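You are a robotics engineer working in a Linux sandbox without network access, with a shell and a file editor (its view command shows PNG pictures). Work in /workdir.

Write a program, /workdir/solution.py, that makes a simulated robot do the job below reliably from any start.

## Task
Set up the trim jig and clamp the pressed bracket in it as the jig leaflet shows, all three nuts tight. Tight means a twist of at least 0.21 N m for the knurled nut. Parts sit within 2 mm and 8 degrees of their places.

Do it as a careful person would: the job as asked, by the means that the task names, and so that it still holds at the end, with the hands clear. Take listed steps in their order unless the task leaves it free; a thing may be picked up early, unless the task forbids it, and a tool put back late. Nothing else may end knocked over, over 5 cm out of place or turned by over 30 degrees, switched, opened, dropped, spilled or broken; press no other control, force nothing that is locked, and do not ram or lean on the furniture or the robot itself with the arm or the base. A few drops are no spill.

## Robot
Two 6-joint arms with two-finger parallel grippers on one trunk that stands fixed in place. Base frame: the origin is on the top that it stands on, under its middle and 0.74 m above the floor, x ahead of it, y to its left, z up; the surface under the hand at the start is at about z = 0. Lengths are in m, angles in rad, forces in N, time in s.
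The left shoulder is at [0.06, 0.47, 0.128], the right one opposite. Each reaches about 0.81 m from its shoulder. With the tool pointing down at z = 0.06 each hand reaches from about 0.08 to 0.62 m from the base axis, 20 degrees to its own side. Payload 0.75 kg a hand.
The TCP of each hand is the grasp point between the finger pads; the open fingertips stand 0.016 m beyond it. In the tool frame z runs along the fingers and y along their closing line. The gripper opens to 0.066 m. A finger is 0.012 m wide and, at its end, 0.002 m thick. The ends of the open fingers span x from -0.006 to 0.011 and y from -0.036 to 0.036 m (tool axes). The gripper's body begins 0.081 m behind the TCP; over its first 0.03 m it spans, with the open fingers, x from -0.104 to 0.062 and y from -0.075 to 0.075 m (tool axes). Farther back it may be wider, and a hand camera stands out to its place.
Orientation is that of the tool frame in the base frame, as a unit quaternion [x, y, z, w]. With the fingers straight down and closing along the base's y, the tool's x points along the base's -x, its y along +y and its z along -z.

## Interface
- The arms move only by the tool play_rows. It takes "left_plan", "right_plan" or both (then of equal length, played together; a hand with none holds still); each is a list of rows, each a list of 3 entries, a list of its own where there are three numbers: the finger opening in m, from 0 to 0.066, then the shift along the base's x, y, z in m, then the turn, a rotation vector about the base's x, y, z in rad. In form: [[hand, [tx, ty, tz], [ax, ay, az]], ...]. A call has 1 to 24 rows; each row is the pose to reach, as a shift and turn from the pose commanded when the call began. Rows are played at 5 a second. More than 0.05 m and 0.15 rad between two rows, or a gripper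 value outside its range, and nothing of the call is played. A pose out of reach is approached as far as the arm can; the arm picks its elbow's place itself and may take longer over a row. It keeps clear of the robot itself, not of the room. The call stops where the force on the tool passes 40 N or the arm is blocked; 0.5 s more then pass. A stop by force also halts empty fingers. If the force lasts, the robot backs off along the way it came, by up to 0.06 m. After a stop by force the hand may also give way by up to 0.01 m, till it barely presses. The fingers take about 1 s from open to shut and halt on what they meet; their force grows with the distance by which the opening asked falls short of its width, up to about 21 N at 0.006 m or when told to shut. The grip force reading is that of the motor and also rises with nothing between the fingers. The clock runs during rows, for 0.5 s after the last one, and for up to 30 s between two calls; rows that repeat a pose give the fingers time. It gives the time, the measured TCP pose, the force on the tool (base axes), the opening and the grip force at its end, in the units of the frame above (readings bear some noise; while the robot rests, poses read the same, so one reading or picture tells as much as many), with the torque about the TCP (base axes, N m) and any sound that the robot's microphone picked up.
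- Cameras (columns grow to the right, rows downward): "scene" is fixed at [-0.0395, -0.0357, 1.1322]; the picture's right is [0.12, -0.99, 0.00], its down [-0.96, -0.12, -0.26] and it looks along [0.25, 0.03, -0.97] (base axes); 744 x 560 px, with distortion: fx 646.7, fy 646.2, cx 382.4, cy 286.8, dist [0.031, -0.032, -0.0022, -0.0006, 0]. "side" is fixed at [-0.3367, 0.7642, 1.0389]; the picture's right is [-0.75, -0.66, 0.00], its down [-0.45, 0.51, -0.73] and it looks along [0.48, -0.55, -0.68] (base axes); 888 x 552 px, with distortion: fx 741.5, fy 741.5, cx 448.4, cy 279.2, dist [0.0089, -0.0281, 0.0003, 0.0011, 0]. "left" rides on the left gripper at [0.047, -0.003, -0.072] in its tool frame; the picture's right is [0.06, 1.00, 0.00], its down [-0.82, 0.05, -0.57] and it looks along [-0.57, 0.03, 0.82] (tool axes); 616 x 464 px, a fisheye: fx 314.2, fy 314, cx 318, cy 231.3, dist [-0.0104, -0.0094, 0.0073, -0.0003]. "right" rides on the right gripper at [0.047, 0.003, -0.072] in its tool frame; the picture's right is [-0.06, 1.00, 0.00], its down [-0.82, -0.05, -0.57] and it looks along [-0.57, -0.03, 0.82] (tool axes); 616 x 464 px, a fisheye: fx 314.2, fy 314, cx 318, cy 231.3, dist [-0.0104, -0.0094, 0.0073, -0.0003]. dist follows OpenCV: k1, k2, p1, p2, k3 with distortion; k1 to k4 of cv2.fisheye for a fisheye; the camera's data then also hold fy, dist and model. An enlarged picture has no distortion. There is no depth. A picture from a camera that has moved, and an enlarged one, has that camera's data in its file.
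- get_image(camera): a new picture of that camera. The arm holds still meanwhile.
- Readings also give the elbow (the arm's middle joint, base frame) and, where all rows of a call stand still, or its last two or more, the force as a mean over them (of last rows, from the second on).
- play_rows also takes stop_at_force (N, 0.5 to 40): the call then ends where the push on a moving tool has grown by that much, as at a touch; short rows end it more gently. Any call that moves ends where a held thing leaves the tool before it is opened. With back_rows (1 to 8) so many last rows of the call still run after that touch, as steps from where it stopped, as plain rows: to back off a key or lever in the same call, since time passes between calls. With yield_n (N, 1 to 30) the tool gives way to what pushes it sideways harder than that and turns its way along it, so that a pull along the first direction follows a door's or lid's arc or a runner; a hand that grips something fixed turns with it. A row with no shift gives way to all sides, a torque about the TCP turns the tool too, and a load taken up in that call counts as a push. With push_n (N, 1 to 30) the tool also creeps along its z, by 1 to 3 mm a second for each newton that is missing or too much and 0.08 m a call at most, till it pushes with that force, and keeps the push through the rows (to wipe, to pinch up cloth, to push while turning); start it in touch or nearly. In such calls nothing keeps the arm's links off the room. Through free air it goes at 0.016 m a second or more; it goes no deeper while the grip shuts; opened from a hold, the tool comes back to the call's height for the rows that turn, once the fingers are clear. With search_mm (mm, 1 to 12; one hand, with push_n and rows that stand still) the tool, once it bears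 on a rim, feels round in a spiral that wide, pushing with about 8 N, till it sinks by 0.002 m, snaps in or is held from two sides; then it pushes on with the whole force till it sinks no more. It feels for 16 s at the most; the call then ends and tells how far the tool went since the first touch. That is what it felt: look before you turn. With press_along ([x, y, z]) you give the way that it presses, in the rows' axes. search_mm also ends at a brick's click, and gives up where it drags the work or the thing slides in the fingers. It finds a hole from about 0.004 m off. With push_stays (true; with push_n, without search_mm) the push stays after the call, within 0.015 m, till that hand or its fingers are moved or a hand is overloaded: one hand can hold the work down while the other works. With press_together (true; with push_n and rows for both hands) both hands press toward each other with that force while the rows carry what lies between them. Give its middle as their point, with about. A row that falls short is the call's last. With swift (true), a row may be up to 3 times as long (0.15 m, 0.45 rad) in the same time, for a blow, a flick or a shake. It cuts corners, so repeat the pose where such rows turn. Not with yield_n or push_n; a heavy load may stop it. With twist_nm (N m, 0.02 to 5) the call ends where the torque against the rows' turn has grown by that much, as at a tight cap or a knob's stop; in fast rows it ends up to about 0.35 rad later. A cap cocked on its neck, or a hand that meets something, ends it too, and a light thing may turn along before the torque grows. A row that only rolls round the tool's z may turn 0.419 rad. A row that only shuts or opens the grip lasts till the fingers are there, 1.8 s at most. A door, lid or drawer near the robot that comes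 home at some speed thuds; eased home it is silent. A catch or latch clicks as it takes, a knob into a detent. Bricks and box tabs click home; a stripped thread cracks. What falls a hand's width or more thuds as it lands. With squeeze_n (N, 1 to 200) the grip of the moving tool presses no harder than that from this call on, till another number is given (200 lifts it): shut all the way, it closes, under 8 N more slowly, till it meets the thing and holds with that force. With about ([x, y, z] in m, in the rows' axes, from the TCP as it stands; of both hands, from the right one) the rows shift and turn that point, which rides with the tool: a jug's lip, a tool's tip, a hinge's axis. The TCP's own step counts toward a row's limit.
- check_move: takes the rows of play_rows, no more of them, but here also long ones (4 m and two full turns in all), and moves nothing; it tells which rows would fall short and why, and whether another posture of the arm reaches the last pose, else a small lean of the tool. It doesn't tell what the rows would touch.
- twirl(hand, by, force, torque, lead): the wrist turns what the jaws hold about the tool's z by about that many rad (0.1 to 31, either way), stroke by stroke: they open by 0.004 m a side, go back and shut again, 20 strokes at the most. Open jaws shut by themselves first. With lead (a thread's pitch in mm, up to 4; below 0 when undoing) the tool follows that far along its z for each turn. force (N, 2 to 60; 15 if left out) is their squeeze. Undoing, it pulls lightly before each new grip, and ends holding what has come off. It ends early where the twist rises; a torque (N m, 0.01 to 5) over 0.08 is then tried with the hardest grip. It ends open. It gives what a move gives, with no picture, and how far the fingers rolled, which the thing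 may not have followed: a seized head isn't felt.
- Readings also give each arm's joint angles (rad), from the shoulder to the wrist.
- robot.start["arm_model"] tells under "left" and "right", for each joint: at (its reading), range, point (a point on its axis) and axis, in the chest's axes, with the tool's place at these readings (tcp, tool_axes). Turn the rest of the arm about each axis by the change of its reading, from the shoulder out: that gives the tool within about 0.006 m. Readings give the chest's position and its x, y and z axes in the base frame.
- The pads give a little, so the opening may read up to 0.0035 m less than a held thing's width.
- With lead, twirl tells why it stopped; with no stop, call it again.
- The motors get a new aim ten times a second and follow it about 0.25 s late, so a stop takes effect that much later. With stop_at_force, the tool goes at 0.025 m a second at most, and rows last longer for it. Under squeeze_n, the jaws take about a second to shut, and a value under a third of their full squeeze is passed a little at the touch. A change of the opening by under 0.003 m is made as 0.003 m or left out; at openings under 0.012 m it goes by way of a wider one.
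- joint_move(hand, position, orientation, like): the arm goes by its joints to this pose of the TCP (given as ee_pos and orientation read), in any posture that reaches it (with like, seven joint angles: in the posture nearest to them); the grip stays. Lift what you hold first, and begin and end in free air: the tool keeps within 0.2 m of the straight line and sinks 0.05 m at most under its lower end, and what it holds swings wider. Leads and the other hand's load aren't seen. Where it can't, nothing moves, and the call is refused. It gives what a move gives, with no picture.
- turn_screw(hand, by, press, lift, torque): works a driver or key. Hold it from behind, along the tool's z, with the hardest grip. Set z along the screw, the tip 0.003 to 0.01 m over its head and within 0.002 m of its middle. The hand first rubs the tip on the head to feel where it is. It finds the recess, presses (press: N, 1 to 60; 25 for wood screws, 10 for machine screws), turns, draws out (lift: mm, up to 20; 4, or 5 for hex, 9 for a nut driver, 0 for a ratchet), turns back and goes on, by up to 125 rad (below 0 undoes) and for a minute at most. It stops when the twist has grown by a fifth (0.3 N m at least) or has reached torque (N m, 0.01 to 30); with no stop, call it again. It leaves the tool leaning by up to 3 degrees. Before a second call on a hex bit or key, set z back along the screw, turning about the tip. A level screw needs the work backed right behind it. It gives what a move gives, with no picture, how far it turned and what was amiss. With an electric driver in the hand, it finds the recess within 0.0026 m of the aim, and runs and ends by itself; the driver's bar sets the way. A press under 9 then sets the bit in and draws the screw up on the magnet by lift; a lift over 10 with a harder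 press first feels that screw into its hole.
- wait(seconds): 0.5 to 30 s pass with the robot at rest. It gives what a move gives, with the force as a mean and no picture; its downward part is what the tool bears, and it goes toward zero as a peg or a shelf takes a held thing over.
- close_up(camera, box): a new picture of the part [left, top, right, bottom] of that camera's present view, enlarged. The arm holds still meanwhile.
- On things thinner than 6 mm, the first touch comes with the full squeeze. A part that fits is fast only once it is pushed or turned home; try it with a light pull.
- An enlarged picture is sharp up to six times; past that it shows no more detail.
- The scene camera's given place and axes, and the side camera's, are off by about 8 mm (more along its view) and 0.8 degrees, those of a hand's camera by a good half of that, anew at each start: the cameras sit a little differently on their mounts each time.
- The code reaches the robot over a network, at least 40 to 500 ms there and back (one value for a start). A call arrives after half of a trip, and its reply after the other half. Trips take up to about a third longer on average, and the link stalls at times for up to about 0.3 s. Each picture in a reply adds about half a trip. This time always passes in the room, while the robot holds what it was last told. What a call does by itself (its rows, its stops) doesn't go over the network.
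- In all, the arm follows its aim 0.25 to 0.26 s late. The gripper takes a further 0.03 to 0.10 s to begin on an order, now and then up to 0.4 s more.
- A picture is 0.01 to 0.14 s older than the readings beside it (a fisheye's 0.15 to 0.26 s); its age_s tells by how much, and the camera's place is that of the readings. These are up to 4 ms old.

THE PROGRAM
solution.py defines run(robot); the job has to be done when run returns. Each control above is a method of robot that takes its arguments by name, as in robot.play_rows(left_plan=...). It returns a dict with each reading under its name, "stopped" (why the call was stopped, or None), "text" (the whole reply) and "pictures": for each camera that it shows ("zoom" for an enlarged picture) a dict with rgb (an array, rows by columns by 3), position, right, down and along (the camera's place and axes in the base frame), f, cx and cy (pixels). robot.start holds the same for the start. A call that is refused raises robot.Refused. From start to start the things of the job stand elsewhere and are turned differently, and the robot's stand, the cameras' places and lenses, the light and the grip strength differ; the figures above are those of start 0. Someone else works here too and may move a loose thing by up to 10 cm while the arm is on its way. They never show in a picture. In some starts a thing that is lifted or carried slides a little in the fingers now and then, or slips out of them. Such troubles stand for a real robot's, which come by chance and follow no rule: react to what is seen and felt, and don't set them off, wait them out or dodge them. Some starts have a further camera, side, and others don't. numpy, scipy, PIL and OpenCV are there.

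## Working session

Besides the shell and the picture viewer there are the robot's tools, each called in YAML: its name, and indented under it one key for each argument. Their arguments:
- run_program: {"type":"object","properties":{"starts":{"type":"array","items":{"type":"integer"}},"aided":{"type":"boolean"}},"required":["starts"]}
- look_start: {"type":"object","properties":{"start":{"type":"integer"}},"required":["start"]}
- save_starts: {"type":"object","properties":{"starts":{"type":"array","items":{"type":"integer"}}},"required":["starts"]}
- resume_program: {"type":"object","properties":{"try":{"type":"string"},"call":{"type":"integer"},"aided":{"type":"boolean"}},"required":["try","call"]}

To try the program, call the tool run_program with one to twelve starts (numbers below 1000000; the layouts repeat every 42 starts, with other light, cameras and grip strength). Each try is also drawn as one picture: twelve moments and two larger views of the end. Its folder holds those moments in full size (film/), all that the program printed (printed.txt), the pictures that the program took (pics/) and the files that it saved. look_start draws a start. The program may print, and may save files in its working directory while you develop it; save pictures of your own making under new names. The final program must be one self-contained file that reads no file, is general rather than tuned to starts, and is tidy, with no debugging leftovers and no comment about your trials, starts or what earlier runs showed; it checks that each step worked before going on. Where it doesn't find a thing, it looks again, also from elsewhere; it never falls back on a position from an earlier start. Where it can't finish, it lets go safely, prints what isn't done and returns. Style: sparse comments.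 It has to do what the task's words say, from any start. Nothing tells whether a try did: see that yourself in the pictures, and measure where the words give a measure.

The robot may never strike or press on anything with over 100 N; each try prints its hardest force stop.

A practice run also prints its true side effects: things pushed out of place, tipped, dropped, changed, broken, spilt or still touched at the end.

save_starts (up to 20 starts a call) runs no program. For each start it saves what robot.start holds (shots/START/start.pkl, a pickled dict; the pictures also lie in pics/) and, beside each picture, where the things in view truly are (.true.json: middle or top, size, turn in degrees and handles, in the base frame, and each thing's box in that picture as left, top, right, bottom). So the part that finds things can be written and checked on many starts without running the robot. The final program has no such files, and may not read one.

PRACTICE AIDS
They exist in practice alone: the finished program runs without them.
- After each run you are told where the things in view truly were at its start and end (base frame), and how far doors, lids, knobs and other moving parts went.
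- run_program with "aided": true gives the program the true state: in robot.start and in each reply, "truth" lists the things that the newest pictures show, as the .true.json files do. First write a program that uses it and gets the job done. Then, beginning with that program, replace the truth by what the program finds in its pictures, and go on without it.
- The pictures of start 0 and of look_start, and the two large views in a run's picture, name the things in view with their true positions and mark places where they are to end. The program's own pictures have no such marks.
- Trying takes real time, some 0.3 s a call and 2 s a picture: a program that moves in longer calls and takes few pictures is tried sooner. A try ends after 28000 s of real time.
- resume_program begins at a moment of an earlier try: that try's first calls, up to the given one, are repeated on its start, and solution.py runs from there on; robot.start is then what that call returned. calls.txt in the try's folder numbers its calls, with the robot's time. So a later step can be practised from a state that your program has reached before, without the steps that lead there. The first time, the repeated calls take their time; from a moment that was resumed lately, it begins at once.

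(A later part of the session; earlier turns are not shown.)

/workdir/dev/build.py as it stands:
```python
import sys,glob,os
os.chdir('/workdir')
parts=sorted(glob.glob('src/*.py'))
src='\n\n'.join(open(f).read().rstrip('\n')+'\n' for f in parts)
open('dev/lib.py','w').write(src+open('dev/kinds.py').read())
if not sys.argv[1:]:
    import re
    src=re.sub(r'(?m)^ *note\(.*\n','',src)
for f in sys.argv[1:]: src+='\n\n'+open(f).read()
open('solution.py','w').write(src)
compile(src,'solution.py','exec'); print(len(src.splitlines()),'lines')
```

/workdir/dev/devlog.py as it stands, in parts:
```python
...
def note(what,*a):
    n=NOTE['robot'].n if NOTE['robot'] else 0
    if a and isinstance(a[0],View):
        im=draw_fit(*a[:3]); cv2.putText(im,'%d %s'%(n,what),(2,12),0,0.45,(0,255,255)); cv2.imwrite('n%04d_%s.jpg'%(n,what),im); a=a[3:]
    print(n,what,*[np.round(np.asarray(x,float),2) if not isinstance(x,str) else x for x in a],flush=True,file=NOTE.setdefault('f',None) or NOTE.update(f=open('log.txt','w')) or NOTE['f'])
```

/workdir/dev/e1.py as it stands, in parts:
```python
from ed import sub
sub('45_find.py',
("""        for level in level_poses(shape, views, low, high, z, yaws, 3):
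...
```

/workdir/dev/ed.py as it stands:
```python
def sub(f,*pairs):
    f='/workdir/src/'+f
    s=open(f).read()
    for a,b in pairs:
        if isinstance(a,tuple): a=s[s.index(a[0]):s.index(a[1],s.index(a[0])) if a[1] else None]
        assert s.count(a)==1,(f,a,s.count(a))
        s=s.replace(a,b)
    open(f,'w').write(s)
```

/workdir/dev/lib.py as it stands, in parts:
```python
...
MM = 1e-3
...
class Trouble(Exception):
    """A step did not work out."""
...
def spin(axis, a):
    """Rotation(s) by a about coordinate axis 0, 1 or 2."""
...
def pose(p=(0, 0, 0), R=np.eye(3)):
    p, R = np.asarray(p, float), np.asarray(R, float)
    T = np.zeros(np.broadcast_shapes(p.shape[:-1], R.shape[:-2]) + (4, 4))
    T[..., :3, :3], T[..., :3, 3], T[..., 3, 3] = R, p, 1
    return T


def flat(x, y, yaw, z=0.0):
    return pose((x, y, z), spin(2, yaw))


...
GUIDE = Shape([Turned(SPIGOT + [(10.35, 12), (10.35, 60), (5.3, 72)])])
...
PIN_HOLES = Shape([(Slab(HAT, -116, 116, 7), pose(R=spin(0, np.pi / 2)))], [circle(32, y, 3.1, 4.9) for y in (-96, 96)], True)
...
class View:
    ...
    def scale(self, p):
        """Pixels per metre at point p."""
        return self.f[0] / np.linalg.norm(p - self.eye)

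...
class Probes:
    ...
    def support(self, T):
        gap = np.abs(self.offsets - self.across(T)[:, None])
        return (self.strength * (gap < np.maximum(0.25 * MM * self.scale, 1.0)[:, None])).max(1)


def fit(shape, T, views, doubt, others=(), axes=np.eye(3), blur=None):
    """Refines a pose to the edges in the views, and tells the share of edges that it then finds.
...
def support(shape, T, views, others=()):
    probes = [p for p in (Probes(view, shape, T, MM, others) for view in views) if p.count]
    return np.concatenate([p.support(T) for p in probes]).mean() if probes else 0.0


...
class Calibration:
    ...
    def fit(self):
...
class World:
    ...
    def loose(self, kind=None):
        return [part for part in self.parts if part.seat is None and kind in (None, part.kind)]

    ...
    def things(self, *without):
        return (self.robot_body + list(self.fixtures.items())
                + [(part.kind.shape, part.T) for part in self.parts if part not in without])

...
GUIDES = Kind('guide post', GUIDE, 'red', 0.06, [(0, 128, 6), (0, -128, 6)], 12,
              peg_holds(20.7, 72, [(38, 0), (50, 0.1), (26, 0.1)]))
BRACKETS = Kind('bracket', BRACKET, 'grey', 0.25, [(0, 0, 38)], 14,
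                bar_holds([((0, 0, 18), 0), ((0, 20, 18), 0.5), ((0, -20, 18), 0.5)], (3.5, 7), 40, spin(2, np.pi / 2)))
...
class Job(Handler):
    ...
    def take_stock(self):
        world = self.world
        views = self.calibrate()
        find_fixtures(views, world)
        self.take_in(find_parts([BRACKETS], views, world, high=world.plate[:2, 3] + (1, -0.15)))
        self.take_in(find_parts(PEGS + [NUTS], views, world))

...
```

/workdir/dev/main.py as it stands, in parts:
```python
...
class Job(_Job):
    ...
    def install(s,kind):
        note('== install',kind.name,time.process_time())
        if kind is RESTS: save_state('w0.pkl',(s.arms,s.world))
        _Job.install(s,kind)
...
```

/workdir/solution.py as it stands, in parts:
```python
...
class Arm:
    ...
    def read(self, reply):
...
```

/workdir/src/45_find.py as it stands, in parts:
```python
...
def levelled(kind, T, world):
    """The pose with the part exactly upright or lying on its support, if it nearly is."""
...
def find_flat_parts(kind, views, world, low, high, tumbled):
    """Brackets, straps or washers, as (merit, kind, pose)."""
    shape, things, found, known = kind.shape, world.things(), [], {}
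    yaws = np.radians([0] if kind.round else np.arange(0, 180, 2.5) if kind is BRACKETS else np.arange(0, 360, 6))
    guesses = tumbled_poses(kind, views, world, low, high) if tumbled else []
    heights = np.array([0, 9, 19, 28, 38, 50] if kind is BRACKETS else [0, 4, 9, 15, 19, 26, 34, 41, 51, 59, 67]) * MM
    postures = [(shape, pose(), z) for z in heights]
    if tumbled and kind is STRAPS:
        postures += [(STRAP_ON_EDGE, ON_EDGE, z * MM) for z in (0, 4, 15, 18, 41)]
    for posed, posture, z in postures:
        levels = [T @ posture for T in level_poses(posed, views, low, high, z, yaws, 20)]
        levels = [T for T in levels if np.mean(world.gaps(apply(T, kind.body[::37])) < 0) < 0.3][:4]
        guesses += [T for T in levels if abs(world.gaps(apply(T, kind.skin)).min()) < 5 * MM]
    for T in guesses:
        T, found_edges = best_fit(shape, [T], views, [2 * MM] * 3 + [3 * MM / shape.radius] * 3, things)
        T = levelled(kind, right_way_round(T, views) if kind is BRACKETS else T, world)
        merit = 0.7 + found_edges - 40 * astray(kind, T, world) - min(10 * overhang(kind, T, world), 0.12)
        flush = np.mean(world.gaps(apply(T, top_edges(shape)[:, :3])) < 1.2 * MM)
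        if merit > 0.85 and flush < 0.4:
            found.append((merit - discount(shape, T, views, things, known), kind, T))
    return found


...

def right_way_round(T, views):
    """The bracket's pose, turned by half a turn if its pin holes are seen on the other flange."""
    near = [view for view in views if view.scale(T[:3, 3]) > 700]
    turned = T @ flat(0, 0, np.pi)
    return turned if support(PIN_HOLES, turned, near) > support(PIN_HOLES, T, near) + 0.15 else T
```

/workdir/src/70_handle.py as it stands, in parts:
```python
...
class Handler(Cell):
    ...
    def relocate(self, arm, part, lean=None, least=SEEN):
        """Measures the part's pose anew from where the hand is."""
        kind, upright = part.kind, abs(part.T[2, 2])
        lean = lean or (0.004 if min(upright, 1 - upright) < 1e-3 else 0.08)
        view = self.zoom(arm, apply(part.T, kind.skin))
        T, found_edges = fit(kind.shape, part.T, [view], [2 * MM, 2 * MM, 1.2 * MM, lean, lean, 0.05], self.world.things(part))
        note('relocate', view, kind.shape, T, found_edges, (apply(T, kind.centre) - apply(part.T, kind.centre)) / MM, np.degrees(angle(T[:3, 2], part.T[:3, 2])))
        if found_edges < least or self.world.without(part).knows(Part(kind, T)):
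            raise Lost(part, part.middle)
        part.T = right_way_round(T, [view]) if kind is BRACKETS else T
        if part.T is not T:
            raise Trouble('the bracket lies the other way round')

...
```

View /workdir/v/t23.png

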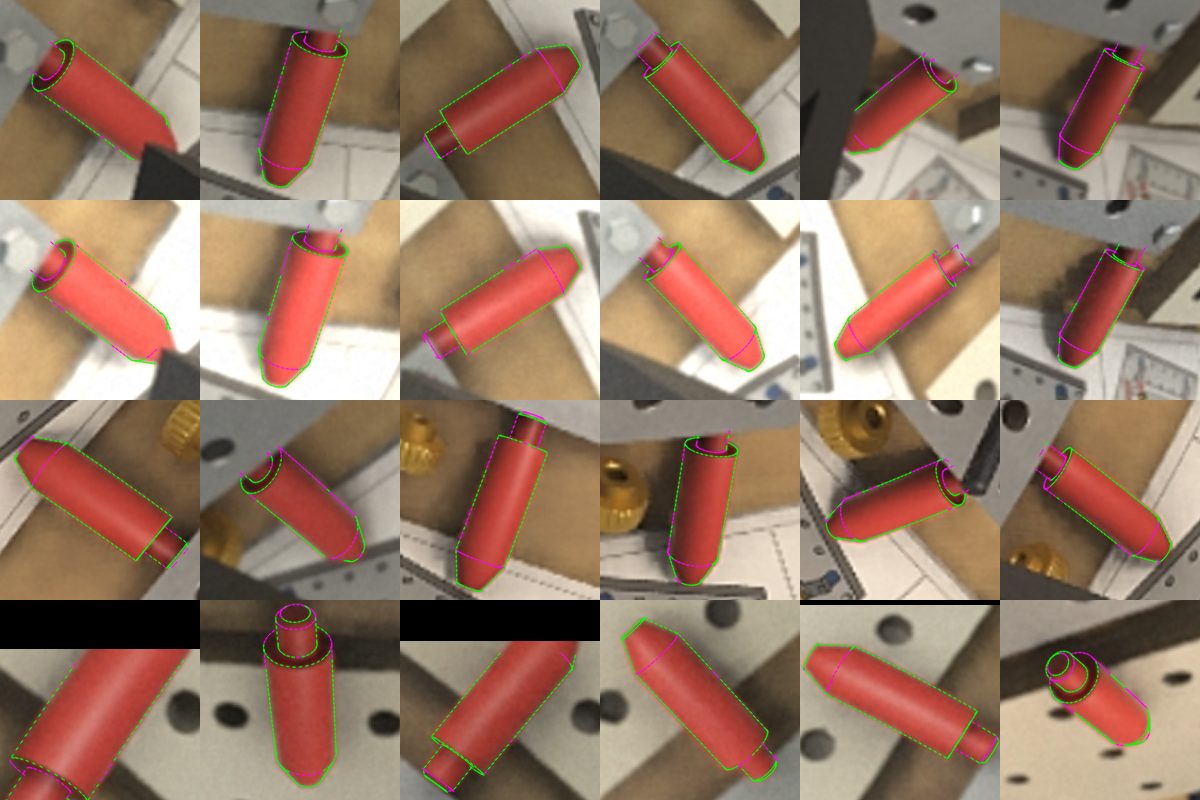

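```bash
cd /workdir/dev; cat > e_tmp.py <<'E'
from ed import sub
sub('45_find.py',('''def right_way_round(T, views):
    """The bracket's pose, turned by half a turn if its pin holes are seen on the other flange."""
    near = [view for view in views if view.scale(T[:3, 3]) > 700]
    turned = T @ flat(0, 0, np.pi)
    return turned if support(PIN_HOLES, turned, near) > support(PIN_HOLES, T, near) + 0.15 else T
''','''def right_way_round(kind, T, views, things):
    """The pose, or the reverse one if that is clearly seen better: brackets and lying guides look much alike both ways."""
    near = [view for view in views if view.scale(T[:3, 3]) > 700]
    if kind is BRACKETS:
        turned = T @ flat(0, 0, np.pi)
        return turned if support(PIN_HOLES, turned, near) > support(PIN_HOLES, T, near) + 0.15 else T
    if kind is GUIDES and abs(T[2, 2]) < 0.7:
        turned, found_edges = fit(GUIDE, T @ pose(2 * GUIDE.middle, spin(0, np.pi)), near, [MM] * 3 + [0.03] * 3, things)
        note('reverse', found_edges, support(GUIDE, T, near, things))
        return turned if found_edges > support(GUIDE, T, near, things) + 0.08 else T
    return T
'''),("levelled(kind, right_way_round(T, views) if kind is BRACKETS else T, world)","levelled(kind, right_way_round(kind, T, views, things), world)"))
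sub('70_handle.py',("""        kind, upright = part.kind, abs(part.T[2, 2])
""","""        kind, upright, things = part.kind, abs(part.T[2, 2]), self.world.things(part)
"""),("lean, lean, 0.05], self.world.things(part))","lean, lean, 0.05], things)"),
("""        part.T = right_way_round(T, [view]) if kind is BRACKETS else T
        if part.T is not T:
            raise Trouble('the bracket lies the other way round')""","""        part.T = right_way_round(kind, T, [view], things)
        if part.T is not T:
            raise Trouble('the %s lies the other way round' % kind.name)"""))
E
python3 e_tmp.py; cat main.py; cat stress4.py | head -40; cat devlog.py | head -40
```

```text
import traceback
def desc(s):
    T=s.tool; R=T[:3,:3]
    return '%s(%.0f,%.0f,%.0f t%.0f o%.0f)'%(s.arm.name[0],*(T[:3,3]*1e3),np.degrees(np.arccos(-R[2,2])),s.opening*1e3)
_run=run; _Job=Job
def print(*a,**k):
    import builtins
    if 'file' in k: return builtins.print(*a,**k)
    note('PRINT',*map(str,a))
    if str(a[0]).startswith(('Not done','The bracket','Stopping','CRASH')): builtins.print(*a)
class Job(_Job):
    def __init__(s,robot): _Job.__init__(s,robot); NOTE['job']=s
    def install(s,kind):
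        note('== install',kind.name,time.process_time())
        if kind is RESTS: save_state('w0.pkl',(s.arms,s.world))
        _Job.install(s,kind)
    def recover(s,t):
        note('TEXT',' | '.join(l for l in s.busy.reply['text'].split('\n') if not l.startswith(('left_','right_','chest','clock','right joints','left joints')))[:300])
        save_state('t%d.pkl'%s.robot.n,(s.arms,s.world)); _Job.recover(s,t)
def run(robot):
    robot=Spy(robot); NOTE['robot']=robot
    try: _run(robot)
    except Exception: print('CRASH',traceback.format_exc()[-700:])
    j=NOTE['job']; save_state('ck.pkl',(j.arms,j.world)); note('END',time.process_time())
import random
_Job2=Job
class Job(_Job2):
    """drops parts on purpose into tight spots (practice only)"""
    def __init__(s,robot):
        _Job2.__init__(s,robot); s.rng=random.Random(int(1e6*abs(robot.start['left_ee_pos'][0]+robot.start['right_ft_force'][0])))
        s.left={'strap':2,'washer':4}
    def put(s,part,hold,stance):
        k=part.kind.name; arm=stance.arm
        if s.left.get(k) and stance.place.seat is not None:
            s.left[k]-=1
            load=apply(inv(hold.G),part.kind.skin)
            if k=='strap':
                T=shifted(arm.tool,(s.rng.uniform(-.02,.02),s.rng.uniform(-.02,.02),0.02))
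                T[:3,:3]=turn(T[:3,0]*s.rng.choice([-0.8,0.8]))@T[:3,:3]
                q,m=arm.ik(T)
                if m>0 and s.world.room(arm,q,0.024,part).min()>0.005: arm.follow(arm.line(T),rest=3)
            else:
                s.travel(arm,arm.ik(shifted(stance.tool,LIFT*Z))[0],held=part,load=load)
                side=s.rng.choice([-1,-1,1])
                p=apply(s.world.plate,np.array([side*s.rng.uniform(48,56),s.rng.uniform(-50,50) if side<0 else s.rng.choice([-1,1])*s.rng.uniform(40,70),95])*MM)
                arm.follow(arm.line(pose(p,arm.tool[:3,:3])),rest=3)
            note('DROP',k,0,arm.tool[:3,3]/MM,apply(inv(s.world.plate),arm.tool[:3,3])/MM)
            arm.grip(min(arm.width+0.008,OPEN)); arm.grip(0.0)
            if arm.width<3*MM: return False,hold
        return _Job2.put(s,part,hold,stance)
    def search_near(s,kind,p,reach,close=False):
        views=s.look_around(p,0.2 if kind is not BRACKETS else 0.25)
        if not close: save_state('v%d.pkl'%s.robot.n,(s.arms,s.world,kind,p,reach,[dict({k:x for k,x in v.__dict__.items() if k!='cache'}) for v in views]))
        s.take_in(find_parts([kind],views,s.world,p[:2]-reach,p[:2]+reach,True),close,LIKELY if close else SURE)
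    def step(s,kind):
        return s.robot.n<950 and kind is not NUTS and _Job2.step(s,kind)
import pickle, time
class Spy:
    def __init__(s,robot): s._r=robot; s.start=robot.start; s.Refused=robot.Refused; s.n=0; s.truth=robot.start.get('truth')
    def __getattr__(s,k):
        f=getattr(s._r,k)
        def g(**a):
            r=f(**a); s.n+=1
            if r.get('truth'): s.truth=r['truth']
            if 'clock' in r: s.clock=r['clock']
            return r
        return g
def dump_views(views,name,**extra):
    out=[]
    for v in views:
        d={k:x for k,x in v.__dict__.items() if k not in('arm','cache','rgb')}
        d['png']=cv2.imencode('.png',v.rgb)[1]; d['hand']=v.arm.name if v.arm else None; out.append(d)
    pickle.dump(dict(views=out,**extra),open(name,'wb'))
np.set_printoptions(precision=2,suppress=True,linewidth=170)
class _P(pickle.Pickler):
    def persistent_id(s,o):
        if isinstance(o,Spy): return ('robot',)
        if isinstance(o,type) and globals().get(o.__name__) is o and o.__module__==Spy.__module__: return ('cls',o.__name__)
        if isinstance(o,np.ndarray) and o.dtype==np.uint8 and o.ndim==3 and o.size>200000:
            return ('img',cv2.imencode('.png',o)[1].tobytes())
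        if type(o).__name__=="Kind" : return ("kind",o.name)
        if isinstance(o,Shape): return ("cls",[k for k,x in globals().items() if x is o][0])
        return None
def save_state(name,o):
    with open(name,'wb') as f: _P(f,4).dump(o)
def load_state(name,robot):
    class U(pickle.Unpickler):
        def persistent_load(s,p):
            if p[0]=='img': return cv2.imdecode(np.frombuffer(p[1],np.uint8),1)
            if p[0]=='kind': return KINDS[p[1]]
            return robot if p[0]=='robot' else globals()[p[1]]
    return U(open(name,'rb')).load()
KINDS={k.name:k for k in ORDER}
NOTE=dict(n=0,robot=None,ims=[])
def draw_fit(v,shape,T,size=360):
    k=size/v.size.max(); im=cv2.resize(np.ascontiguousarray(v.rgb[:,:,::-1]),None,fx=k,fy=k,interpolation=cv2.INTER_AREA)
```

```bash
cd /workdir; cat > dev/stress5.py <<'E'
_Job2=Job
class Job(_Job2):
    """believes the first lying guide to lie the wrong way round; guides only (practice only)"""
    def do(s):
        s.take_stock()
        for part in s.world.loose(GUIDES):
            if abs(part.T[2,2])<0.7:
                part.T=part.T@pose(2*GUIDE.middle,spin(0,np.pi)); note('REVERSED',part.middle/MM); break
        s.install(GUIDES)
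E
python3 dev/build.py dev/devlog.py dev/main.py dev/stress5.py
```

```text
2402 lines
```

run_program:
  starts: [213,217,152]

```text
start 213: the program ran to its end; ended at 298 s after 137 calls; force stops 0; side effects: none; picture: runs/052_start213/film.png
truly, at the start (base frame, m): black rest button middle [0.13, 0.21, 0.016], turned 88.0 degrees; black rest button middle [0.467, -0.003, 0.016], turned -138.0 degrees; black rest button middle [0.389, 0.344, 0.016], turned 175.0 degrees; brass locating pin middle [0.603, 0.251, 0.023], turned 146.0 degrees; brass locating pin middle [0.473, 0.36, 0.023], turned 64.0 degrees; red guide post middle [0.402, 0.092, 0.028], turned -5.0 degrees; red guide post middle [0.367, 0.328, 0.01], turned -180.0 degrees; blue heel post middle [0.114, 0.093, 0.02], turned 63.0 degrees; blue heel post middle [0.465, 0.051, 0.02], turned 41.0 degrees; blue heel post middle [0.16, -0.068, 0.02], turned 18.0 degrees; pressed seat bracket middle [0.352, -0.485, 0.015], turned 29.0 degrees; clamp strap middle [0.408, -0.24, 0.02], turned -84.0 degrees; thick washer middle [0.327, -0.248, 0.017], turned -84.0 degrees; clamp strap middle [0.413, -0.285, 0.02], turned -84.0 degrees; thick washer middle [0.331, -0.294, 0.017], turned -84.0 degrees; clamp strap middle [0.417, -0.331, 0.02], turned -84.0 degrees
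truly, at the end (base frame, m): black rest button middle [0.13, 0.21, 0.016], turned 88.0 degrees; black rest button middle [0.467, -0.003, 0.016], turned -138.0 degrees; black rest button middle [0.389, 0.344, 0.016], turned 175.0 degrees; brass locating pin middle [0.603, 0.251, 0.023], turned 146.0 degrees; brass locating pin middle [0.473, 0.36, 0.023], turned 64.0 degrees; red guide post middle [0.335, -0.178, 0.042], turned 177.0 degrees; red guide post middle [0.335, 0.078, 0.042], turned 56.0 degrees; blue heel post middle [0.114, 0.093, 0.02], turned 63.0 degrees; blue heel post middle [0.465, 0.051, 0.02], turned 41.0 degrees; blue heel post middle [0.16, -0.068, 0.02], turned 18.0 degrees; pressed seat bracket middle [0.352, -0.485, 0.015], turned 29.0 degrees; clamp strap middle [0.408, -0.24, 0.02], turned -84.0 degrees; thick washer middle [0.327, -0.248, 0.017], turned -84.0 degrees; clamp strap middle [0.413, -0.285, 0.02], turned -84.0 degrees; thick washer middle [0.331, -0.294, 0.017], turned -84.0 degrees; clamp strap middle [0.417, -0.331, 0.02], turned -84.0 degrees
Not done: 3 x rest button to be seated, 2 x locating pin to be seated, 3 x heel post to be seated, 1 x bracket to be seated, 3 x strap to be seated, 3 x washer to be seated, 3 x nut to be seated, 3 x nut to be tightened.

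start 217: the program ran to its end; ended at 343 s after 138 calls; force stops 0; side effects: none; picture: runs/052_start217/film.png
truly, at the start (base frame, m): black rest button middle [0.566, 0.301, 0.016], turned 86.0 degrees; black rest button middle [0.519, 0.273, 0.011], turned -87.0 degrees; black rest button middle [0.182, -0.092, 0.011], turned 90.0 degrees; brass locating pin middle [0.18, 0.169, 0.023], turned 72.0 degrees; brass locating pin middle [0.155, 0.224, 0.023], turned 34.0 degrees; red guide post middle [0.291, 0.342, 0.036], turned -62.0 degrees; red guide post middle [0.486, 0.092, 0.018], turned -103.0 degrees; blue heel post middle [0.146, 0.019, 0.02], turned -147.0 degrees; blue heel post middle [0.236, 0.234, 0.02], turned 88.0 degrees; blue heel post middle [0.314, 0.39, 0.02], turned 142.0 degrees; pressed seat bracket middle [0.355, -0.503, 0.015], turned 122.0 degrees; clamp strap middle [0.427, -0.244, 0.02], turned -92.0 degrees; thick washer middle [0.345, -0.241, 0.017], turned -92.0 degrees; clamp strap middle [0.426, -0.29, 0.02], turned -92.0 degrees; thick washer middle [0.344, -0.287, 0.017], turned -92.0 degrees; clamp strap middle [0.424, -0.336, 0.02], turned -92.0 degrees
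truly, at the end (base frame, m): black rest button middle [0.566, 0.301, 0.016], turned 86.0 degrees; black rest button middle [0.519, 0.273, 0.011], turned -87.0 degrees; black rest button middle [0.182, -0.092, 0.011], turned 90.0 degrees; brass locating pin middle [0.18, 0.169, 0.023], turned 72.0 degrees; brass locating pin middle [0.155, 0.224, 0.023], turned 34.0 degrees; red guide post middle [0.335, 0.078, 0.042], turned -61.0 degrees; red guide post middle [0.335, -0.178, 0.042], turned -49.0 degrees; blue heel post middle [0.146, 0.019, 0.02], turned -147.0 degrees; blue heel post middle [0.236, 0.234, 0.02], turned 88.0 degrees; blue heel post middle [0.314, 0.39, 0.02], turned 142.0 degrees; pressed seat bracket middle [0.355, -0.503, 0.015], turned 122.0 degrees; clamp strap middle [0.427, -0.244, 0.02], turned -92.0 degrees; thick washer middle [0.345, -0.241, 0.017], turned -92.0 degrees; clamp strap middle [0.426, -0.29, 0.02], turned -92.0 degrees; thick washer middle [0.344, -0.287, 0.017], turned -92.0 degrees; clamp strap middle [0.424, -0.336, 0.02], turned -92.0 degrees
Not done: 3 x rest button to be seated, 2 x locating pin to be seated, 3 x heel post to be seated, 1 x bracket to be seated, 3 x strap to be seated, 3 x washer to be seated, 3 x nut to be seated, 3 x nut to be tightened.

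start 152: the program ran to its end; ended at 262 s after 121 calls; force stops 0; side effects: none; picture: runs/052_start152/film.png
truly, at the start (base frame, m): black rest button middle [0.523, 0.196, 0.016], turned 166.0 degrees; black rest button middle [0.056, 0.121, 0.016], turned -45.0 degrees; black rest button middle [0.178, 0.042, 0.016], turned 79.0 degrees; brass locating pin middle [0.581, 0.255, 0.023], turned 108.0 degrees; brass locating pin middle [0.469, 0.041, 0.023], turned -53.0 degrees; red guide post middle [0.498, 0.324, 0.036], turned -136.0 degrees; red guide post middle [0.355, 0.136, 0.029], turned -178.0 degrees; blue heel post middle [0.207, 0.275, 0.011], turned -91.0 degrees; blue heel post middle [0.377, 0.336, 0.02], turned -178.0 degrees; blue heel post middle [0.493, -0.044, 0.011], turned -88.0 degrees; pressed seat bracket middle [0.476, -0.467, 0.015], turned -169.0 degrees; clamp strap middle [0.395, -0.247, 0.02], turned -86.0 degrees; thick washer middle [0.313, -0.252, 0.017], turned -86.0 degrees; clamp strap middle [0.398, -0.293, 0.02], turned -86.0 degrees; thick washer middle [0.316, -0.298, 0.017], turned -86.0 degrees; clamp strap middle [0.401, -0.339, 0.02], turned -86.0 degrees
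truly, at the end (base frame, m): black rest button middle [0.523, 0.196, 0.016], turned 166.0 degrees; black rest button middle [0.056, 0.121, 0.016], turned -45.0 degrees; black rest button middle [0.178, 0.042, 0.016], turned 79.0 degrees; brass locating pin middle [0.581, 0.255, 0.023], turned 108.0 degrees; brass locating pin middle [0.469, 0.041, 0.023], turned -53.0 degrees; red guide post middle [0.335, 0.078, 0.042], turned -136.0 degrees; red guide post middle [0.335, -0.178, 0.042], turned 33.0 degrees; blue heel post middle [0.207, 0.275, 0.011], turned -91.0 degrees; blue heel post middle [0.377, 0.336, 0.02], turned -178.0 degrees; blue heel post middle [0.493, -0.044, 0.011], turned -88.0 degrees; pressed seat bracket middle [0.476, -0.467, 0.015], turned -169.0 degrees; clamp strap middle [0.395, -0.247, 0.02], turned -86.0 degrees; thick washer middle [0.313, -0.252, 0.017], turned -86.0 degrees; clamp strap middle [0.398, -0.293, 0.02], turned -86.0 degrees; thick washer middle [0.316, -0.298, 0.017], turned -86.0 degrees; clamp strap middle [0.401, -0.339, 0.02], turned -86.0 degrees
Not done: 3 x rest button to be seated, 2 x locating pin to be seated, 3 x heel post to be seated, 1 x bracket to be seated, 3 x strap to be seated, 3 x washer to be seated, 3 x nut to be seated, 3 x nut to be tightened.
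```

```bash
cd /workdir; for s in 213 217 152; do echo == $s; grep -h "revers\|REVERS\|TROUBLE\|PRINT\|-- \|relocate" runs/052_start$s/log.txt | cut -c1-150 | head -20; done
```

```text
== 213
78 REVERSED [406.16  86.24  28.26]
78 -- guide post l(409,110,33 t40 o36) l(334,70,66 t50 o36)
81 relocate 0.52 [ 0.28 -0.04  2.45] 0.28
81 reverse 0.64 0.55
81 PRINT Recovering: the guide post lies the other way round.
81 TROUBLE the guide post lies the other way round 
83 -- guide post r(405,69,41 t41 o36) r(332,-194,59 t50 o36)
86 relocate 0.67 [-0.98 -0.6   0.13] 1.36
86 reverse 0.54 0.68
104 relocate 0.74 [ 0.61 -0.47  1.15] 0.35
104 -- guide post l(375,309,21 t0 o36) l(189,219,21 t0 o36)
107 relocate 0.6 [0.46 0.2  2.81] 0.24
107 reverse 0.45 0.62
119 relocate 0.7 [ 1.36 -1.4   2.5 ] 0.51
119 reverse 0.52 0.7
119 -- guide post l(208,235,17 t28 o36) l(339,80,53 t62 o36)
122 relocate 0.7 [0.35 0.73 2.24] 0.1
122 reverse 0.54 0.71
135 relocate 0.66 [0.97 0.19 2.  ] 0.46
137 PRINT Not done: 3 x rest button to be seated, 2 x locating pin to be seated, 3 x heel post to be seated, 1 x bracket to be seated, 3 x strap to be
== 217
77 REVERSED [480.98  88.71  17.41]
77 -- guide post l(290,340,45 t0 o36) l(332,75,51 t0 o36)
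80 relocate 0.59 [ 0.45 -0.07  1.3 ] 0.19
95 relocate 0.65 [-0.1   0.12  1.88] 0.54
95 -- guide post l(480,89,28 t18 o36) l(140,-44,21 t0 o36)
97 relocate 0.47 [0.31 0.28 0.66] 2.72
97 reverse 0.59 0.47
97 PRINT Recovering: the guide post lies the other way round.
97 TROUBLE the guide post lies the other way round 
99 -- guide post l(478,89,28 t6 o36) l(138,-40,22 t14 o36)
102 relocate 0.52 [-0.99 -0.62  0.76] 2.77
102 reverse 0.4 0.53
117 relocate 0.68 [-0.12  0.15  0.66] 0.75
117 reverse 0.52 0.7
117 -- guide post r(149,-40,18 t28 o36) r(326,-187,53 t62 o36)
121 relocate 0.68 [ 0.8   0.54 -0.28] 0.06
121 reverse 0.53 0.69
136 relocate 0.74 [ 0.44 -0.33  1.28] 0.17
138 PRINT Not done: 3 x rest button to be seated, 2 x locating pin to be seated, 3 x heel post to be seated, 1 x bracket to be seated, 3 x strap to be
== 152
78 REVERSED [355.66 133.61  29.34]
78 -- guide post l(503,322,45 t0 o36) l(339,76,51 t0 o36)
81 relocate 0.56 [-0.24  0.69  2.17] 0.26
94 relocate 0.59 [0.29 0.48 1.56] 0.61
94 -- guide post l(356,127,40 t0 o36) l(133,3,21 t0 o36)
96 relocate 0.41 [0.53 0.23 1.53] 0.2
96 reverse 0.63 0.42
96 PRINT Recovering: the guide post lies the other way round.
96 TROUBLE the guide post lies the other way round 
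98 -- guide post l(356,146,36 t39 o36) l(335,-175,54 t50 o36)
101 relocate 0.67 [-0.2   0.32 -0.56] 0.27
101 reverse 0.47 0.69
120 relocate 0.68 [ 0.4  -0.13  0.83] 0.13
121 PRINT Not done: 3 x rest button to be seated, 2 x locating pin to be seated, 3 x heel post to be seated, 1 x bracket to be seated, 3 x strap to be
```

```bash
cd /workdir; sed -i 's/support(GUIDE, T, near, things) + 0.08 else T/support(GUIDE, T, near, things) + 0.03 else T/' src/45_find.py; python3 dev/build.py; python3 dev/unused.py; grep -c "note(" solution.py; python3 -c "import ast;ast.parse(open('solution.py').read())"; cp solution.py keep/solution_053.py; rm -rf keep/src_053; cp -r src keep/src_053
```

```text
2296 lines
def run
local level_poses score 1273
local level_poses score 1279
arg edges eye
local __init__ M 1420
local __init__ M 1426
long []
0
```

run_program:
  starts: [232,233,234,237,246,252,258,259]

```text
start 232: the program ran to its end; ended at 837 s after 374 calls; force stops 0; side effects: none; picture: runs/053_start232/film.png
truly, at the start (base frame, m): black rest button middle [0.31, 0.31, 0.016], turned 49.0 degrees; black rest button middle [0.05, 0.192, 0.016], turned 107.0 degrees; black rest button middle [0.2, 0.066, 0.015], turned 153.0 degrees; brass locating pin middle [0.532, 0.184, 0.023], turned 143.0 degrees; brass locating pin middle [0.44, 0.289, 0.023], turned 105.0 degrees; red guide post middle [0.434, -0.098, 0.036], turned -24.0 degrees; red guide post middle [0.383, 0.065, 0.036], turned -111.0 degrees; blue heel post middle [0.194, 0.327, 0.011], turned -158.0 degrees; blue heel post middle [0.441, 0.186, 0.02], turned 111.0 degrees; blue heel post middle [0.222, 0.266, 0.011], turned -21.0 degrees; pressed seat bracket middle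 [0.357, -0.54, 0.015], turned 0.0 degrees; clamp strap middle [0.348, -0.291, 0.02], turned -88.0 degrees; thick washer middle [0.267, -0.293, 0.017], turned -89.0 degrees; clamp strap middle [0.35, -0.337, 0.02], turned -89.0 degrees; thick washer middle [0.268, -0.339, 0.017], turned -89.0 degrees; clamp strap middle [0.351, -0.383, 0.02], turned -89.0 degrees
truly, at the end (base frame, m): black rest button middle [0.253, -0.004, 0.022], turned -131.0 degrees; black rest button middle [0.317, -0.1, 0.022], turned 47.0 degrees; black rest button middle [-0.088, 0.183, 0.011], turned -16.0 degrees; brass locating pin middle [0.532, 0.184, 0.023], turned 143.0 degrees; brass locating pin middle [0.44, 0.289, 0.023], turned 105.0 degrees; red guide post middle [0.434, -0.098, 0.036], turned -24.0 degrees; red guide post middle [0.383, 0.065, 0.036], turned -111.0 degrees; blue heel post middle [0.194, 0.327, 0.011], turned -158.0 degrees; blue heel post middle [0.441, 0.186, 0.02], turned 111.0 degrees; blue heel post middle [0.222, 0.266, 0.011], turned -21.0 degrees; pressed seat bracket middle [0.357, -0.54, 0.015], turned 0.0 degrees; clamp strap middle [0.348, -0.291, 0.02], turned -88.0 degrees; thick washer middle [0.267, -0.293, 0.017], turned -89.0 degrees; clamp strap middle [0.35, -0.337, 0.02], turned -89.0 degrees; thick washer middle [0.268, -0.339, 0.017], turned -89.0 degrees; clamp strap middle [0.351, -0.383, 0.02], turned -89.0 degrees
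Setting the rest button down: the right arm was stopped: stopped in row 6 (right hand): the held thing left the tool; the commanded pose is now the measured one.
Recovering: the rest button is not where it should be.
Stopping: not every rest button could be put in its place.
Not done: 1 x rest button to be seated, 2 x locating pin to be seated, 3 x heel post to be seated, 2 x guide post to be seated, 1 x bracket to be seated, 3 x strap to be seated, 3 x washer to be seated, 3 x nut to be seated, 3 x nut to be tightened.

start 233: the program ran to its end; ended at 1500 s after 686 calls; force stops 0; side effects: none; picture: runs/053_start233/film.png
truly, at the start (base frame, m): black rest button middle [0.108, 0.259, 0.016], turned -131.0 degrees; black rest button middle [0.262, 0.114, 0.016], turned 122.0 degrees; black rest button middle [0.505, 0.206, 0.016], turned -49.0 degrees; brass locating pin middle [0.173, 0.085, 0.011], turned -92.0 degrees; brass locating pin middle [0.371, 0.112, 0.021], turned -9.0 degrees; red guide post middle [0.46, 0.328, 0.036], turned 178.0 degrees; red guide post middle [0.483, 0.055, 0.036], turned -79.0 degrees; blue heel post middle [0.406, 0.365, 0.02], turned 125.0 degrees; blue heel post middle [0.329, 0.383, 0.02], turned 111.0 degrees; blue heel post middle [0.571, 0.255, 0.02], turned -113.0 degrees; pressed seat bracket middle [0.35, -0.497, 0.015], turned -168.0 degrees; clamp strap middle [0.43, -0.274, 0.02], turned -83.0 degrees; thick washer middle [0.348, -0.284, 0.017], turned -83.0 degrees; clamp strap middle [0.435, -0.319, 0.02], turned -83.0 degrees; thick washer middle [0.354, -0.33, 0.017], turned -83.0 degrees; clamp strap middle [0.441, -0.365, 0.02], turned -83.0 degrees
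truly, at the end (base frame, m): black rest button middle [0.367, -0.05, 0.022], turned -143.0 degrees; black rest button middle [0.303, -0.146, 0.022], turned 176.0 degrees; black rest button middle [0.303, 0.046, 0.022], turned -79.0 degrees; brass locating pin middle [0.367, -0.146, 0.029], turned 124.0 degrees; brass locating pin middle [0.367, 0.046, 0.029], turned -31.0 degrees; red guide post middle [0.335, 0.078, 0.042], turned 169.0 degrees; red guide post middle [0.335, -0.178, 0.042], turned -124.0 degrees; blue heel post middle [0.239, -0.146, 0.026], turned 65.0 degrees; blue heel post middle [0.239, 0.046, 0.026], turned -85.0 degrees; blue heel post middle [0.431, -0.05, 0.026], turned -53.0 degrees; pressed seat bracket middle [0.335, -0.05, 0.052], turned -90.0 degrees; clamp strap middle [0.269, 0.046, 0.045], turned -90.0 degrees; thick washer middle [0.399, -0.05, 0.052], turned -29.0 degrees; clamp strap middle [0.269, -0.146, 0.045], turned -90.0 degrees; thick washer middle [0.271, -0.146, 0.052], turned -105.0 degrees; clamp strap middle [0.401, -0.05, 0.045], turned 90.0 degrees
The bracket is clamped and all three nuts are tight.

start 234: the program ran to its end; ended at 1212 s after 672 calls; force stops 0; side effects: none; picture: runs/053_start234/film.png
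truly, at the start (base frame, m): black rest button middle [0.136, 0.05, 0.016], turned 88.0 degrees; black rest button middle [0.269, 0.016, 0.015], turned -9.0 degrees; black rest button middle [0.12, -0.017, 0.016], turned -65.0 degrees; brass locating pin middle [0.513, 0.153, 0.023], turned -148.0 degrees; brass locating pin middle [0.481, -0.145, 0.023], turned -73.0 degrees; red guide post middle [0.201, 0.102, 0.036], turned -28.0 degrees; red guide post middle [0.451, 0.016, 0.036], turned 31.0 degrees; blue heel post middle [0.479, -0.025, 0.02], turned 11.0 degrees; blue heel post middle [0.167, -0.034, 0.02], turned -80.0 degrees; blue heel post middle [0.382, 0.108, 0.027], turned 109.0 degrees; pressed seat bracket middle [0.301, -0.651, 0.015], turned -4.0 degrees; clamp strap middle [0.412, -0.343, 0.02], turned -90.0 degrees; thick washer middle [0.33, -0.344, 0.017], turned -90.0 degrees; clamp strap middle [0.413, -0.389, 0.02], turned -90.0 degrees; thick washer middle [0.331, -0.39, 0.017], turned -90.0 degrees; clamp strap middle [0.413, -0.435, 0.02], turned -90.0 degrees
truly, at the end (base frame, m): black rest button middle [0.367, -0.15, 0.022], turned 148.0 degrees; black rest button middle [0.303, -0.245, 0.022], turned 79.0 degrees; black rest button middle [0.303, -0.054, 0.022], turned -79.0 degrees; brass locating pin middle [0.367, -0.246, 0.029], turned -29.0 degrees; brass locating pin middle [0.367, -0.054, 0.029], turned 46.0 degrees; red guide post middle [0.335, -0.022, 0.042], turned 62.0 degrees; red guide post middle [0.335, -0.278, 0.042], turned -30.0 degrees; blue heel post middle [0.239, -0.246, 0.026], turned 116.0 degrees; blue heel post middle [0.431, -0.15, 0.026], turned -79.0 degrees; blue heel post middle [0.239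, -0.054, 0.026], turned 4.0 degrees; pressed seat bracket middle [0.334, -0.15, 0.052], turned -90.0 degrees; clamp strap middle [0.269, -0.246, 0.045], turned -90.0 degrees; thick washer middle [0.399, -0.15, 0.052], turned -97.0 degrees; clamp strap middle [0.401, -0.15, 0.045], turned 90.0 degrees; thick washer middle [0.271, -0.054, 0.052], turned 7.0 degrees; clamp strap middle [0.269, -0.054, 0.045], turned -90.0 degrees
The bracket is clamped and all three nuts are tight.

start 237: the program ran to its end; ended at 1235 s after 652 calls; force stops 0; side effects: none; picture: runs/053_start237/film.png
truly, at the start (base frame, m): black rest button middle [0.307, 0.364, 0.016], turned -81.0 degrees; black rest button middle [0.314, 0.115, 0.016], turned -30.0 degrees; black rest button middle [0.137, 0.142, 0.011], turned 177.0 degrees; brass locating pin middle [-0.011, 0.103, 0.023], turned 46.0 degrees; brass locating pin middle [0.187, 0.328, 0.011], turned 180.0 degrees; red guide post middle [0.393, 0.255, 0.036], turned -77.0 degrees; red guide post middle [0.368, -0.038, 0.036], turned 87.0 degrees; blue heel post middle [0.443, 0.296, 0.02], turned -111.0 degrees; blue heel post middle [-0.001, 0.172, 0.02], turned 49.0 degrees; blue heel post middle [0.059, 0.34, 0.02], turned -62.0 degrees; pressed seat bracket middle [0.256, -0.491, 0.015], turned -146.0 degrees; clamp strap middle [0.314, -0.237, 0.02], turned -89.0 degrees; thick washer middle [0.232, -0.238, 0.017], turned -89.0 degrees; clamp strap middle [0.315, -0.283, 0.02], turned -89.0 degrees; thick washer middle [0.233, -0.284, 0.017], turned -89.0 degrees; clamp strap middle [0.315, -0.329, 0.02], turned -89.0 degrees
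truly, at the end (base frame, m): black rest button middle [0.203, 0.046, 0.022], turned -65.0 degrees; black rest button middle [0.267, -0.05, 0.022], turned 43.0 degrees; black rest button middle [0.203, -0.146, 0.022], turned 39.0 degrees; brass locating pin middle [0.267, 0.046, 0.029], turned 43.0 degrees; brass locating pin middle [0.267, -0.146, 0.029], turned 123.0 degrees; red guide post middle [0.235, 0.078, 0.042], turned -78.0 degrees; red guide post middle [0.235, -0.178, 0.042], turned -101.0 degrees; blue heel post middle [0.139, 0.046, 0.026], turned -111.0 degrees; blue heel post middle [0.331, -0.05, 0.026], turned 50.0 degrees; blue heel post middle [0.139, -0.146, 0.026], turned 145.0 degrees; pressed seat bracket middle [0.235, -0.05, 0.052], turned -90.0 degrees; clamp strap middle [0.169, 0.045, 0.045], turned -90.0 degrees; thick washer middle [0.171, 0.047, 0.052], turned 150.0 degrees; clamp strap middle [0.301, -0.049, 0.045], turned 90.0 degrees; thick washer middle [0.3, -0.05, 0.052], turned 66.0 degrees; clamp strap middle [0.169, -0.145, 0.045], turned -90.0 degrees
Recovering: the rest button is not where it should be.
Recovering: the rest button is not where it should be.
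Recovering: no free way for the left arm.
The bracket is clamped and all three nuts are tight.

start 246: the program ran to its end; ended at 1426 s after 689 calls; force stops 0; side effects: none; picture: runs/053_start246/film.png
truly, at the start (base frame, m): black rest button middle [0.57, 0.205, 0.016], turned 120.0 degrees; black rest button middle [0.484, -0.067, 0.016], turned 62.0 degrees; black rest button middle [0.333, 0.116, 0.016], turned 162.0 degrees; brass locating pin middle [0.11, 0.049, 0.023], turned 38.0 degrees; brass locating pin middle [0.249, 0.337, 0.023], turned 17.0 degrees; red guide post middle [0.511, 0.208, 0.036], turned -115.0 degrees; red guide post middle [0.177, 0.049, 0.036], turned -66.0 degrees; blue heel post middle [0.212, 0.156, 0.02], turned 1.0 degrees; blue heel post middle [0.201, 0.23, 0.02], turned 116.0 degrees; blue heel post middle [0.391, 0.357, 0.02], turned 74.0 degrees; pressed seat bracket middle [0.431, -0.492, 0.015], turned -154.0 degrees; clamp strap middle [0.418, -0.247, 0.02], turned -89.0 degrees; thick washer middle [0.336, -0.249, 0.017], turned -89.0 degrees; clamp strap middle [0.419, -0.293, 0.02], turned -89.0 degrees; thick washer middle [0.337, -0.295, 0.017], turned -89.0 degrees; clamp strap middle [0.42, -0.339, 0.02], turned -89.0 degrees
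truly, at the end (base frame, m): black rest button middle [0.367, -0.05, 0.022], turned -160.0 degrees; black rest button middle [0.303, -0.146, 0.022], turned -73.0 degrees; black rest button middle [0.303, 0.046, 0.022], turned 87.0 degrees; brass locating pin middle [0.367, -0.146, 0.029], turned -170.0 degrees; brass locating pin middle [0.367, 0.046, 0.029], turned 101.0 degrees; red guide post middle [0.335, -0.178, 0.042], turned 165.0 degrees; red guide post middle [0.335, 0.078, 0.042], turned -66.0 degrees; blue heel post middle [0.239, -0.146, 0.026], turned -58.0 degrees; blue heel post middle [0.239, 0.046, 0.026], turned 116.0 degrees; blue heel post middle [0.431, -0.05, 0.026], turned 58.0 degrees; pressed seat bracket middle [0.335, -0.05, 0.052], turned -90.0 degrees; clamp strap middle [0.269, -0.145, 0.045], turned -90.0 degrees; thick washer middle [0.271, -0.146, 0.052], turned -150.0 degrees; clamp strap middle [0.269, 0.045, 0.045], turned -90.0 degrees; thick washer middle [0.399, -0.049, 0.052], turned -75.0 degrees; clamp strap middle [0.401, -0.05, 0.045], turned 90.0 degrees
Recovering: the rest button is not where it should be.
The bracket is clamped and all three nuts are tight.

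start 252: the program ran to its end; ended at 1339 s after 708 calls; force stops 0; side effects: none; picture: runs/053_start252/film.png
truly, at the start (base frame, m): black rest button middle [0.46, 0.32, 0.016], turned -40.0 degrees; black rest button middle [0.071, 0.074, 0.016], turned 11.0 degrees; black rest button middle [0.18, -0.167, 0.011], turned 89.0 degrees; brass locating pin middle [0.226, 0.328, 0.023], turned -148.0 degrees; brass locating pin middle [0.172, -0.079, 0.011], turned 92.0 degrees; red guide post middle [0.073, 0.16, 0.036], turned -53.0 degrees; red guide post middle [0.47, 0.097, 0.036], turned 90.0 degrees; blue heel post middle [0.28, 0.327, 0.02], turned -140.0 degrees; blue heel post middle [0.201, 0.122, 0.02], turned 98.0 degrees; blue heel post middle [0.175, -0.012, 0.011], turned -89.0 degrees; pressed seat bracket middle [0.388, -0.46, 0.015], turned -175.0 degrees; clamp strap middle [0.426, -0.267, 0.02], turned -92.0 degrees; thick washer middle [0.344, -0.265, 0.017], turned -92.0 degrees; clamp strap middle [0.425, -0.313, 0.02], turned -92.0 degrees; thick washer middle [0.343, -0.311, 0.017], turned -92.0 degrees; clamp strap middle [0.423, -0.359, 0.02], turned -92.0 degrees
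truly, at the end (base frame, m): black rest button middle [0.303, 0.046, 0.022], turned -54.0 degrees; black rest button middle [0.303, -0.146, 0.022], turned -4.0 degrees; black rest button middle [0.367, -0.05, 0.022], turned -154.0 degrees; brass locating pin middle [0.367, 0.046, 0.029], turned 29.0 degrees; brass locating pin middle [0.367, -0.145, 0.029], turned 76.0 degrees; red guide post middle [0.335, 0.078, 0.042], turned -54.0 degrees; red guide post middle [0.335, -0.178, 0.042], turned 105.0 degrees; blue heel post middle [0.239, 0.046, 0.026], turned 55.0 degrees; blue heel post middle [0.239, -0.146, 0.026], turned 55.0 degrees; blue heel post middle [0.431, -0.05, 0.026], turned 56.0 degrees; pressed seat bracket middle [0.335, -0.049, 0.052], turned -90.0 degrees; clamp strap middle [0.269, -0.145, 0.045], turned -90.0 degrees; thick washer middle [0.271, -0.146, 0.052], turned 62.0 degrees; clamp strap middle [0.269, 0.047, 0.045], turned -90.0 degrees; thick washer middle [0.271, 0.046, 0.052], turned -3.0 degrees; clamp strap middle [0.401, -0.049, 0.045], turned 90.0 degrees
Recovering: the hand does not get to the part.
The bracket is clamped and all three nuts are tight.

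start 258: the program ran to its end; ended at 1110 s after 598 calls; force stops 0; side effects: none; picture: runs/053_start258/film.png
truly, at the start (base frame, m): black rest button middle [0.421, 0.375, 0.016], turned 147.0 degrees; black rest button middle [0.373, 0.115, 0.016], turned 124.0 degrees; black rest button middle [0.293, 0.366, 0.016], turned -130.0 degrees; brass locating pin middle [0.565, 0.214, 0.023], turned -44.0 degrees; brass locating pin middle [0.219, 0.133, 0.023], turned -171.0 degrees; red guide post middle [0.139, 0.072, 0.036], turned 150.0 degrees; red guide post middle [0.214, 0.206, 0.036], turned 16.0 degrees; blue heel post middle [0.437, 0.329, 0.02], turned -41.0 degrees; blue heel post middle [0.099, 0.221, 0.02], turned 48.0 degrees; blue heel post middle [0.322, 0.114, 0.018], turned -171.0 degrees; pressed seat bracket middle [0.323, -0.43, 0.015], turned -2.0 degrees; clamp strap middle [0.359, -0.244, 0.02], turned -89.0 degrees; thick washer middle [0.277, -0.246, 0.017], turned -89.0 degrees; clamp strap middle [0.36, -0.29, 0.02], turned -89.0 degrees; thick washer middle [0.278, -0.292, 0.017], turned -89.0 degrees; clamp strap middle [0.361, -0.336, 0.02], turned -89.0 degrees
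truly, at the end (base frame, m): black rest button middle [0.367, -0.05, 0.022], turned 117.0 degrees; black rest button middle [0.303, -0.146, 0.022], turned -74.0 degrees; black rest button middle [0.303, 0.046, 0.022], turned -145.0 degrees; brass locating pin middle [0.367, -0.146, 0.029], turned -105.0 degrees; brass locating pin middle [0.367, 0.046, 0.029], turned -83.0 degrees; red guide post middle [0.335, 0.078, 0.042], turned 150.0 degrees; red guide post middle [0.335, -0.178, 0.042], turned 18.0 degrees; blue heel post middle [0.239, -0.146, 0.026], turned -115.0 degrees; blue heel post middle [0.239, 0.046, 0.026], turned -116.0 degrees; blue heel post middle [0.431, -0.05, 0.026], turned -78.0 degrees; pressed seat bracket middle [0.336, -0.05, 0.052], turned -90.0 degrees; clamp strap middle [0.269, 0.045, 0.045], turned -90.0 degrees; thick washer middle [0.271, 0.045, 0.052], turned -81.0 degrees; clamp strap middle [0.269, -0.147, 0.045], turned -90.0 degrees; thick washer middle [0.399, -0.05, 0.052], turned 82.0 degrees; clamp strap middle [0.401, -0.051, 0.045], turned 90.0 degrees
The bracket is clamped and all three nuts are tight.

start 259: the program ran to its end; ended at 1301 s after 658 calls; force stops 0; side effects: none; picture: runs/053_start259/film.png
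truly, at the start (base frame, m): black rest button middle [0.566, 0.3, 0.016], turned 86.0 degrees; black rest button middle [0.519, 0.273, 0.011], turned -87.0 degrees; black rest button middle [0.182, -0.092, 0.011], turned 90.0 degrees; brass locating pin middle [0.18, 0.169, 0.023], turned 72.0 degrees; brass locating pin middle [0.155, 0.224, 0.023], turned 34.0 degrees; red guide post middle [0.291, 0.342, 0.036], turned -62.0 degrees; red guide post middle [0.486, 0.092, 0.018], turned -103.0 degrees; blue heel post middle [0.146, 0.019, 0.02], turned -147.0 degrees; blue heel post middle [0.236, 0.234, 0.02], turned 88.0 degrees; blue heel post middle [0.314, 0.39, 0.02], turned 142.0 degrees; pressed seat bracket middle [0.355, -0.503, 0.015], turned 122.0 degrees; clamp strap middle [0.427, -0.244, 0.02], turned -92.0 degrees; thick washer middle [0.345, -0.242, 0.017], turned -92.0 degrees; clamp strap middle [0.426, -0.29, 0.02], turned -92.0 degrees; thick washer middle [0.344, -0.288, 0.017], turned -92.0 degrees; clamp strap middle [0.424, -0.336, 0.02], turned -92.0 degrees
truly, at the end (base frame, m): black rest button middle [0.303, 0.046, 0.022], turned -35.0 degrees; black rest button middle [0.367, -0.05, 0.022], turned -154.0 degrees; black rest button middle [0.303, -0.146, 0.022], turned 58.0 degrees; brass locating pin middle [0.367, -0.146, 0.029], turned -20.0 degrees; brass locating pin middle [0.367, 0.046, 0.029], turned 124.0 degrees; red guide post middle [0.335, 0.078, 0.042], turned -61.0 degrees; red guide post middle [0.335, -0.178, 0.042], turned -49.0 degrees; blue heel post middle [0.239, -0.146, 0.026], turned 18.0 degrees; blue heel post middle [0.431, -0.05, 0.026], turned 79.0 degrees; blue heel post middle [0.239, 0.046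, 0.026], turned 112.0 degrees; pressed seat bracket middle [0.335, -0.05, 0.052], turned -90.0 degrees; clamp strap middle [0.401, -0.05, 0.045], turned 90.0 degrees; thick washer middle [0.271, 0.047, 0.052], turned 15.0 degrees; clamp strap middle [0.269, -0.145, 0.045], turned -90.0 degrees; thick washer middle [0.271, -0.146, 0.052], turned 76.0 degrees; clamp strap middle [0.269, 0.046, 0.045], turned -90.0 degrees
The bracket is clamped and all three nuts are tight.
```

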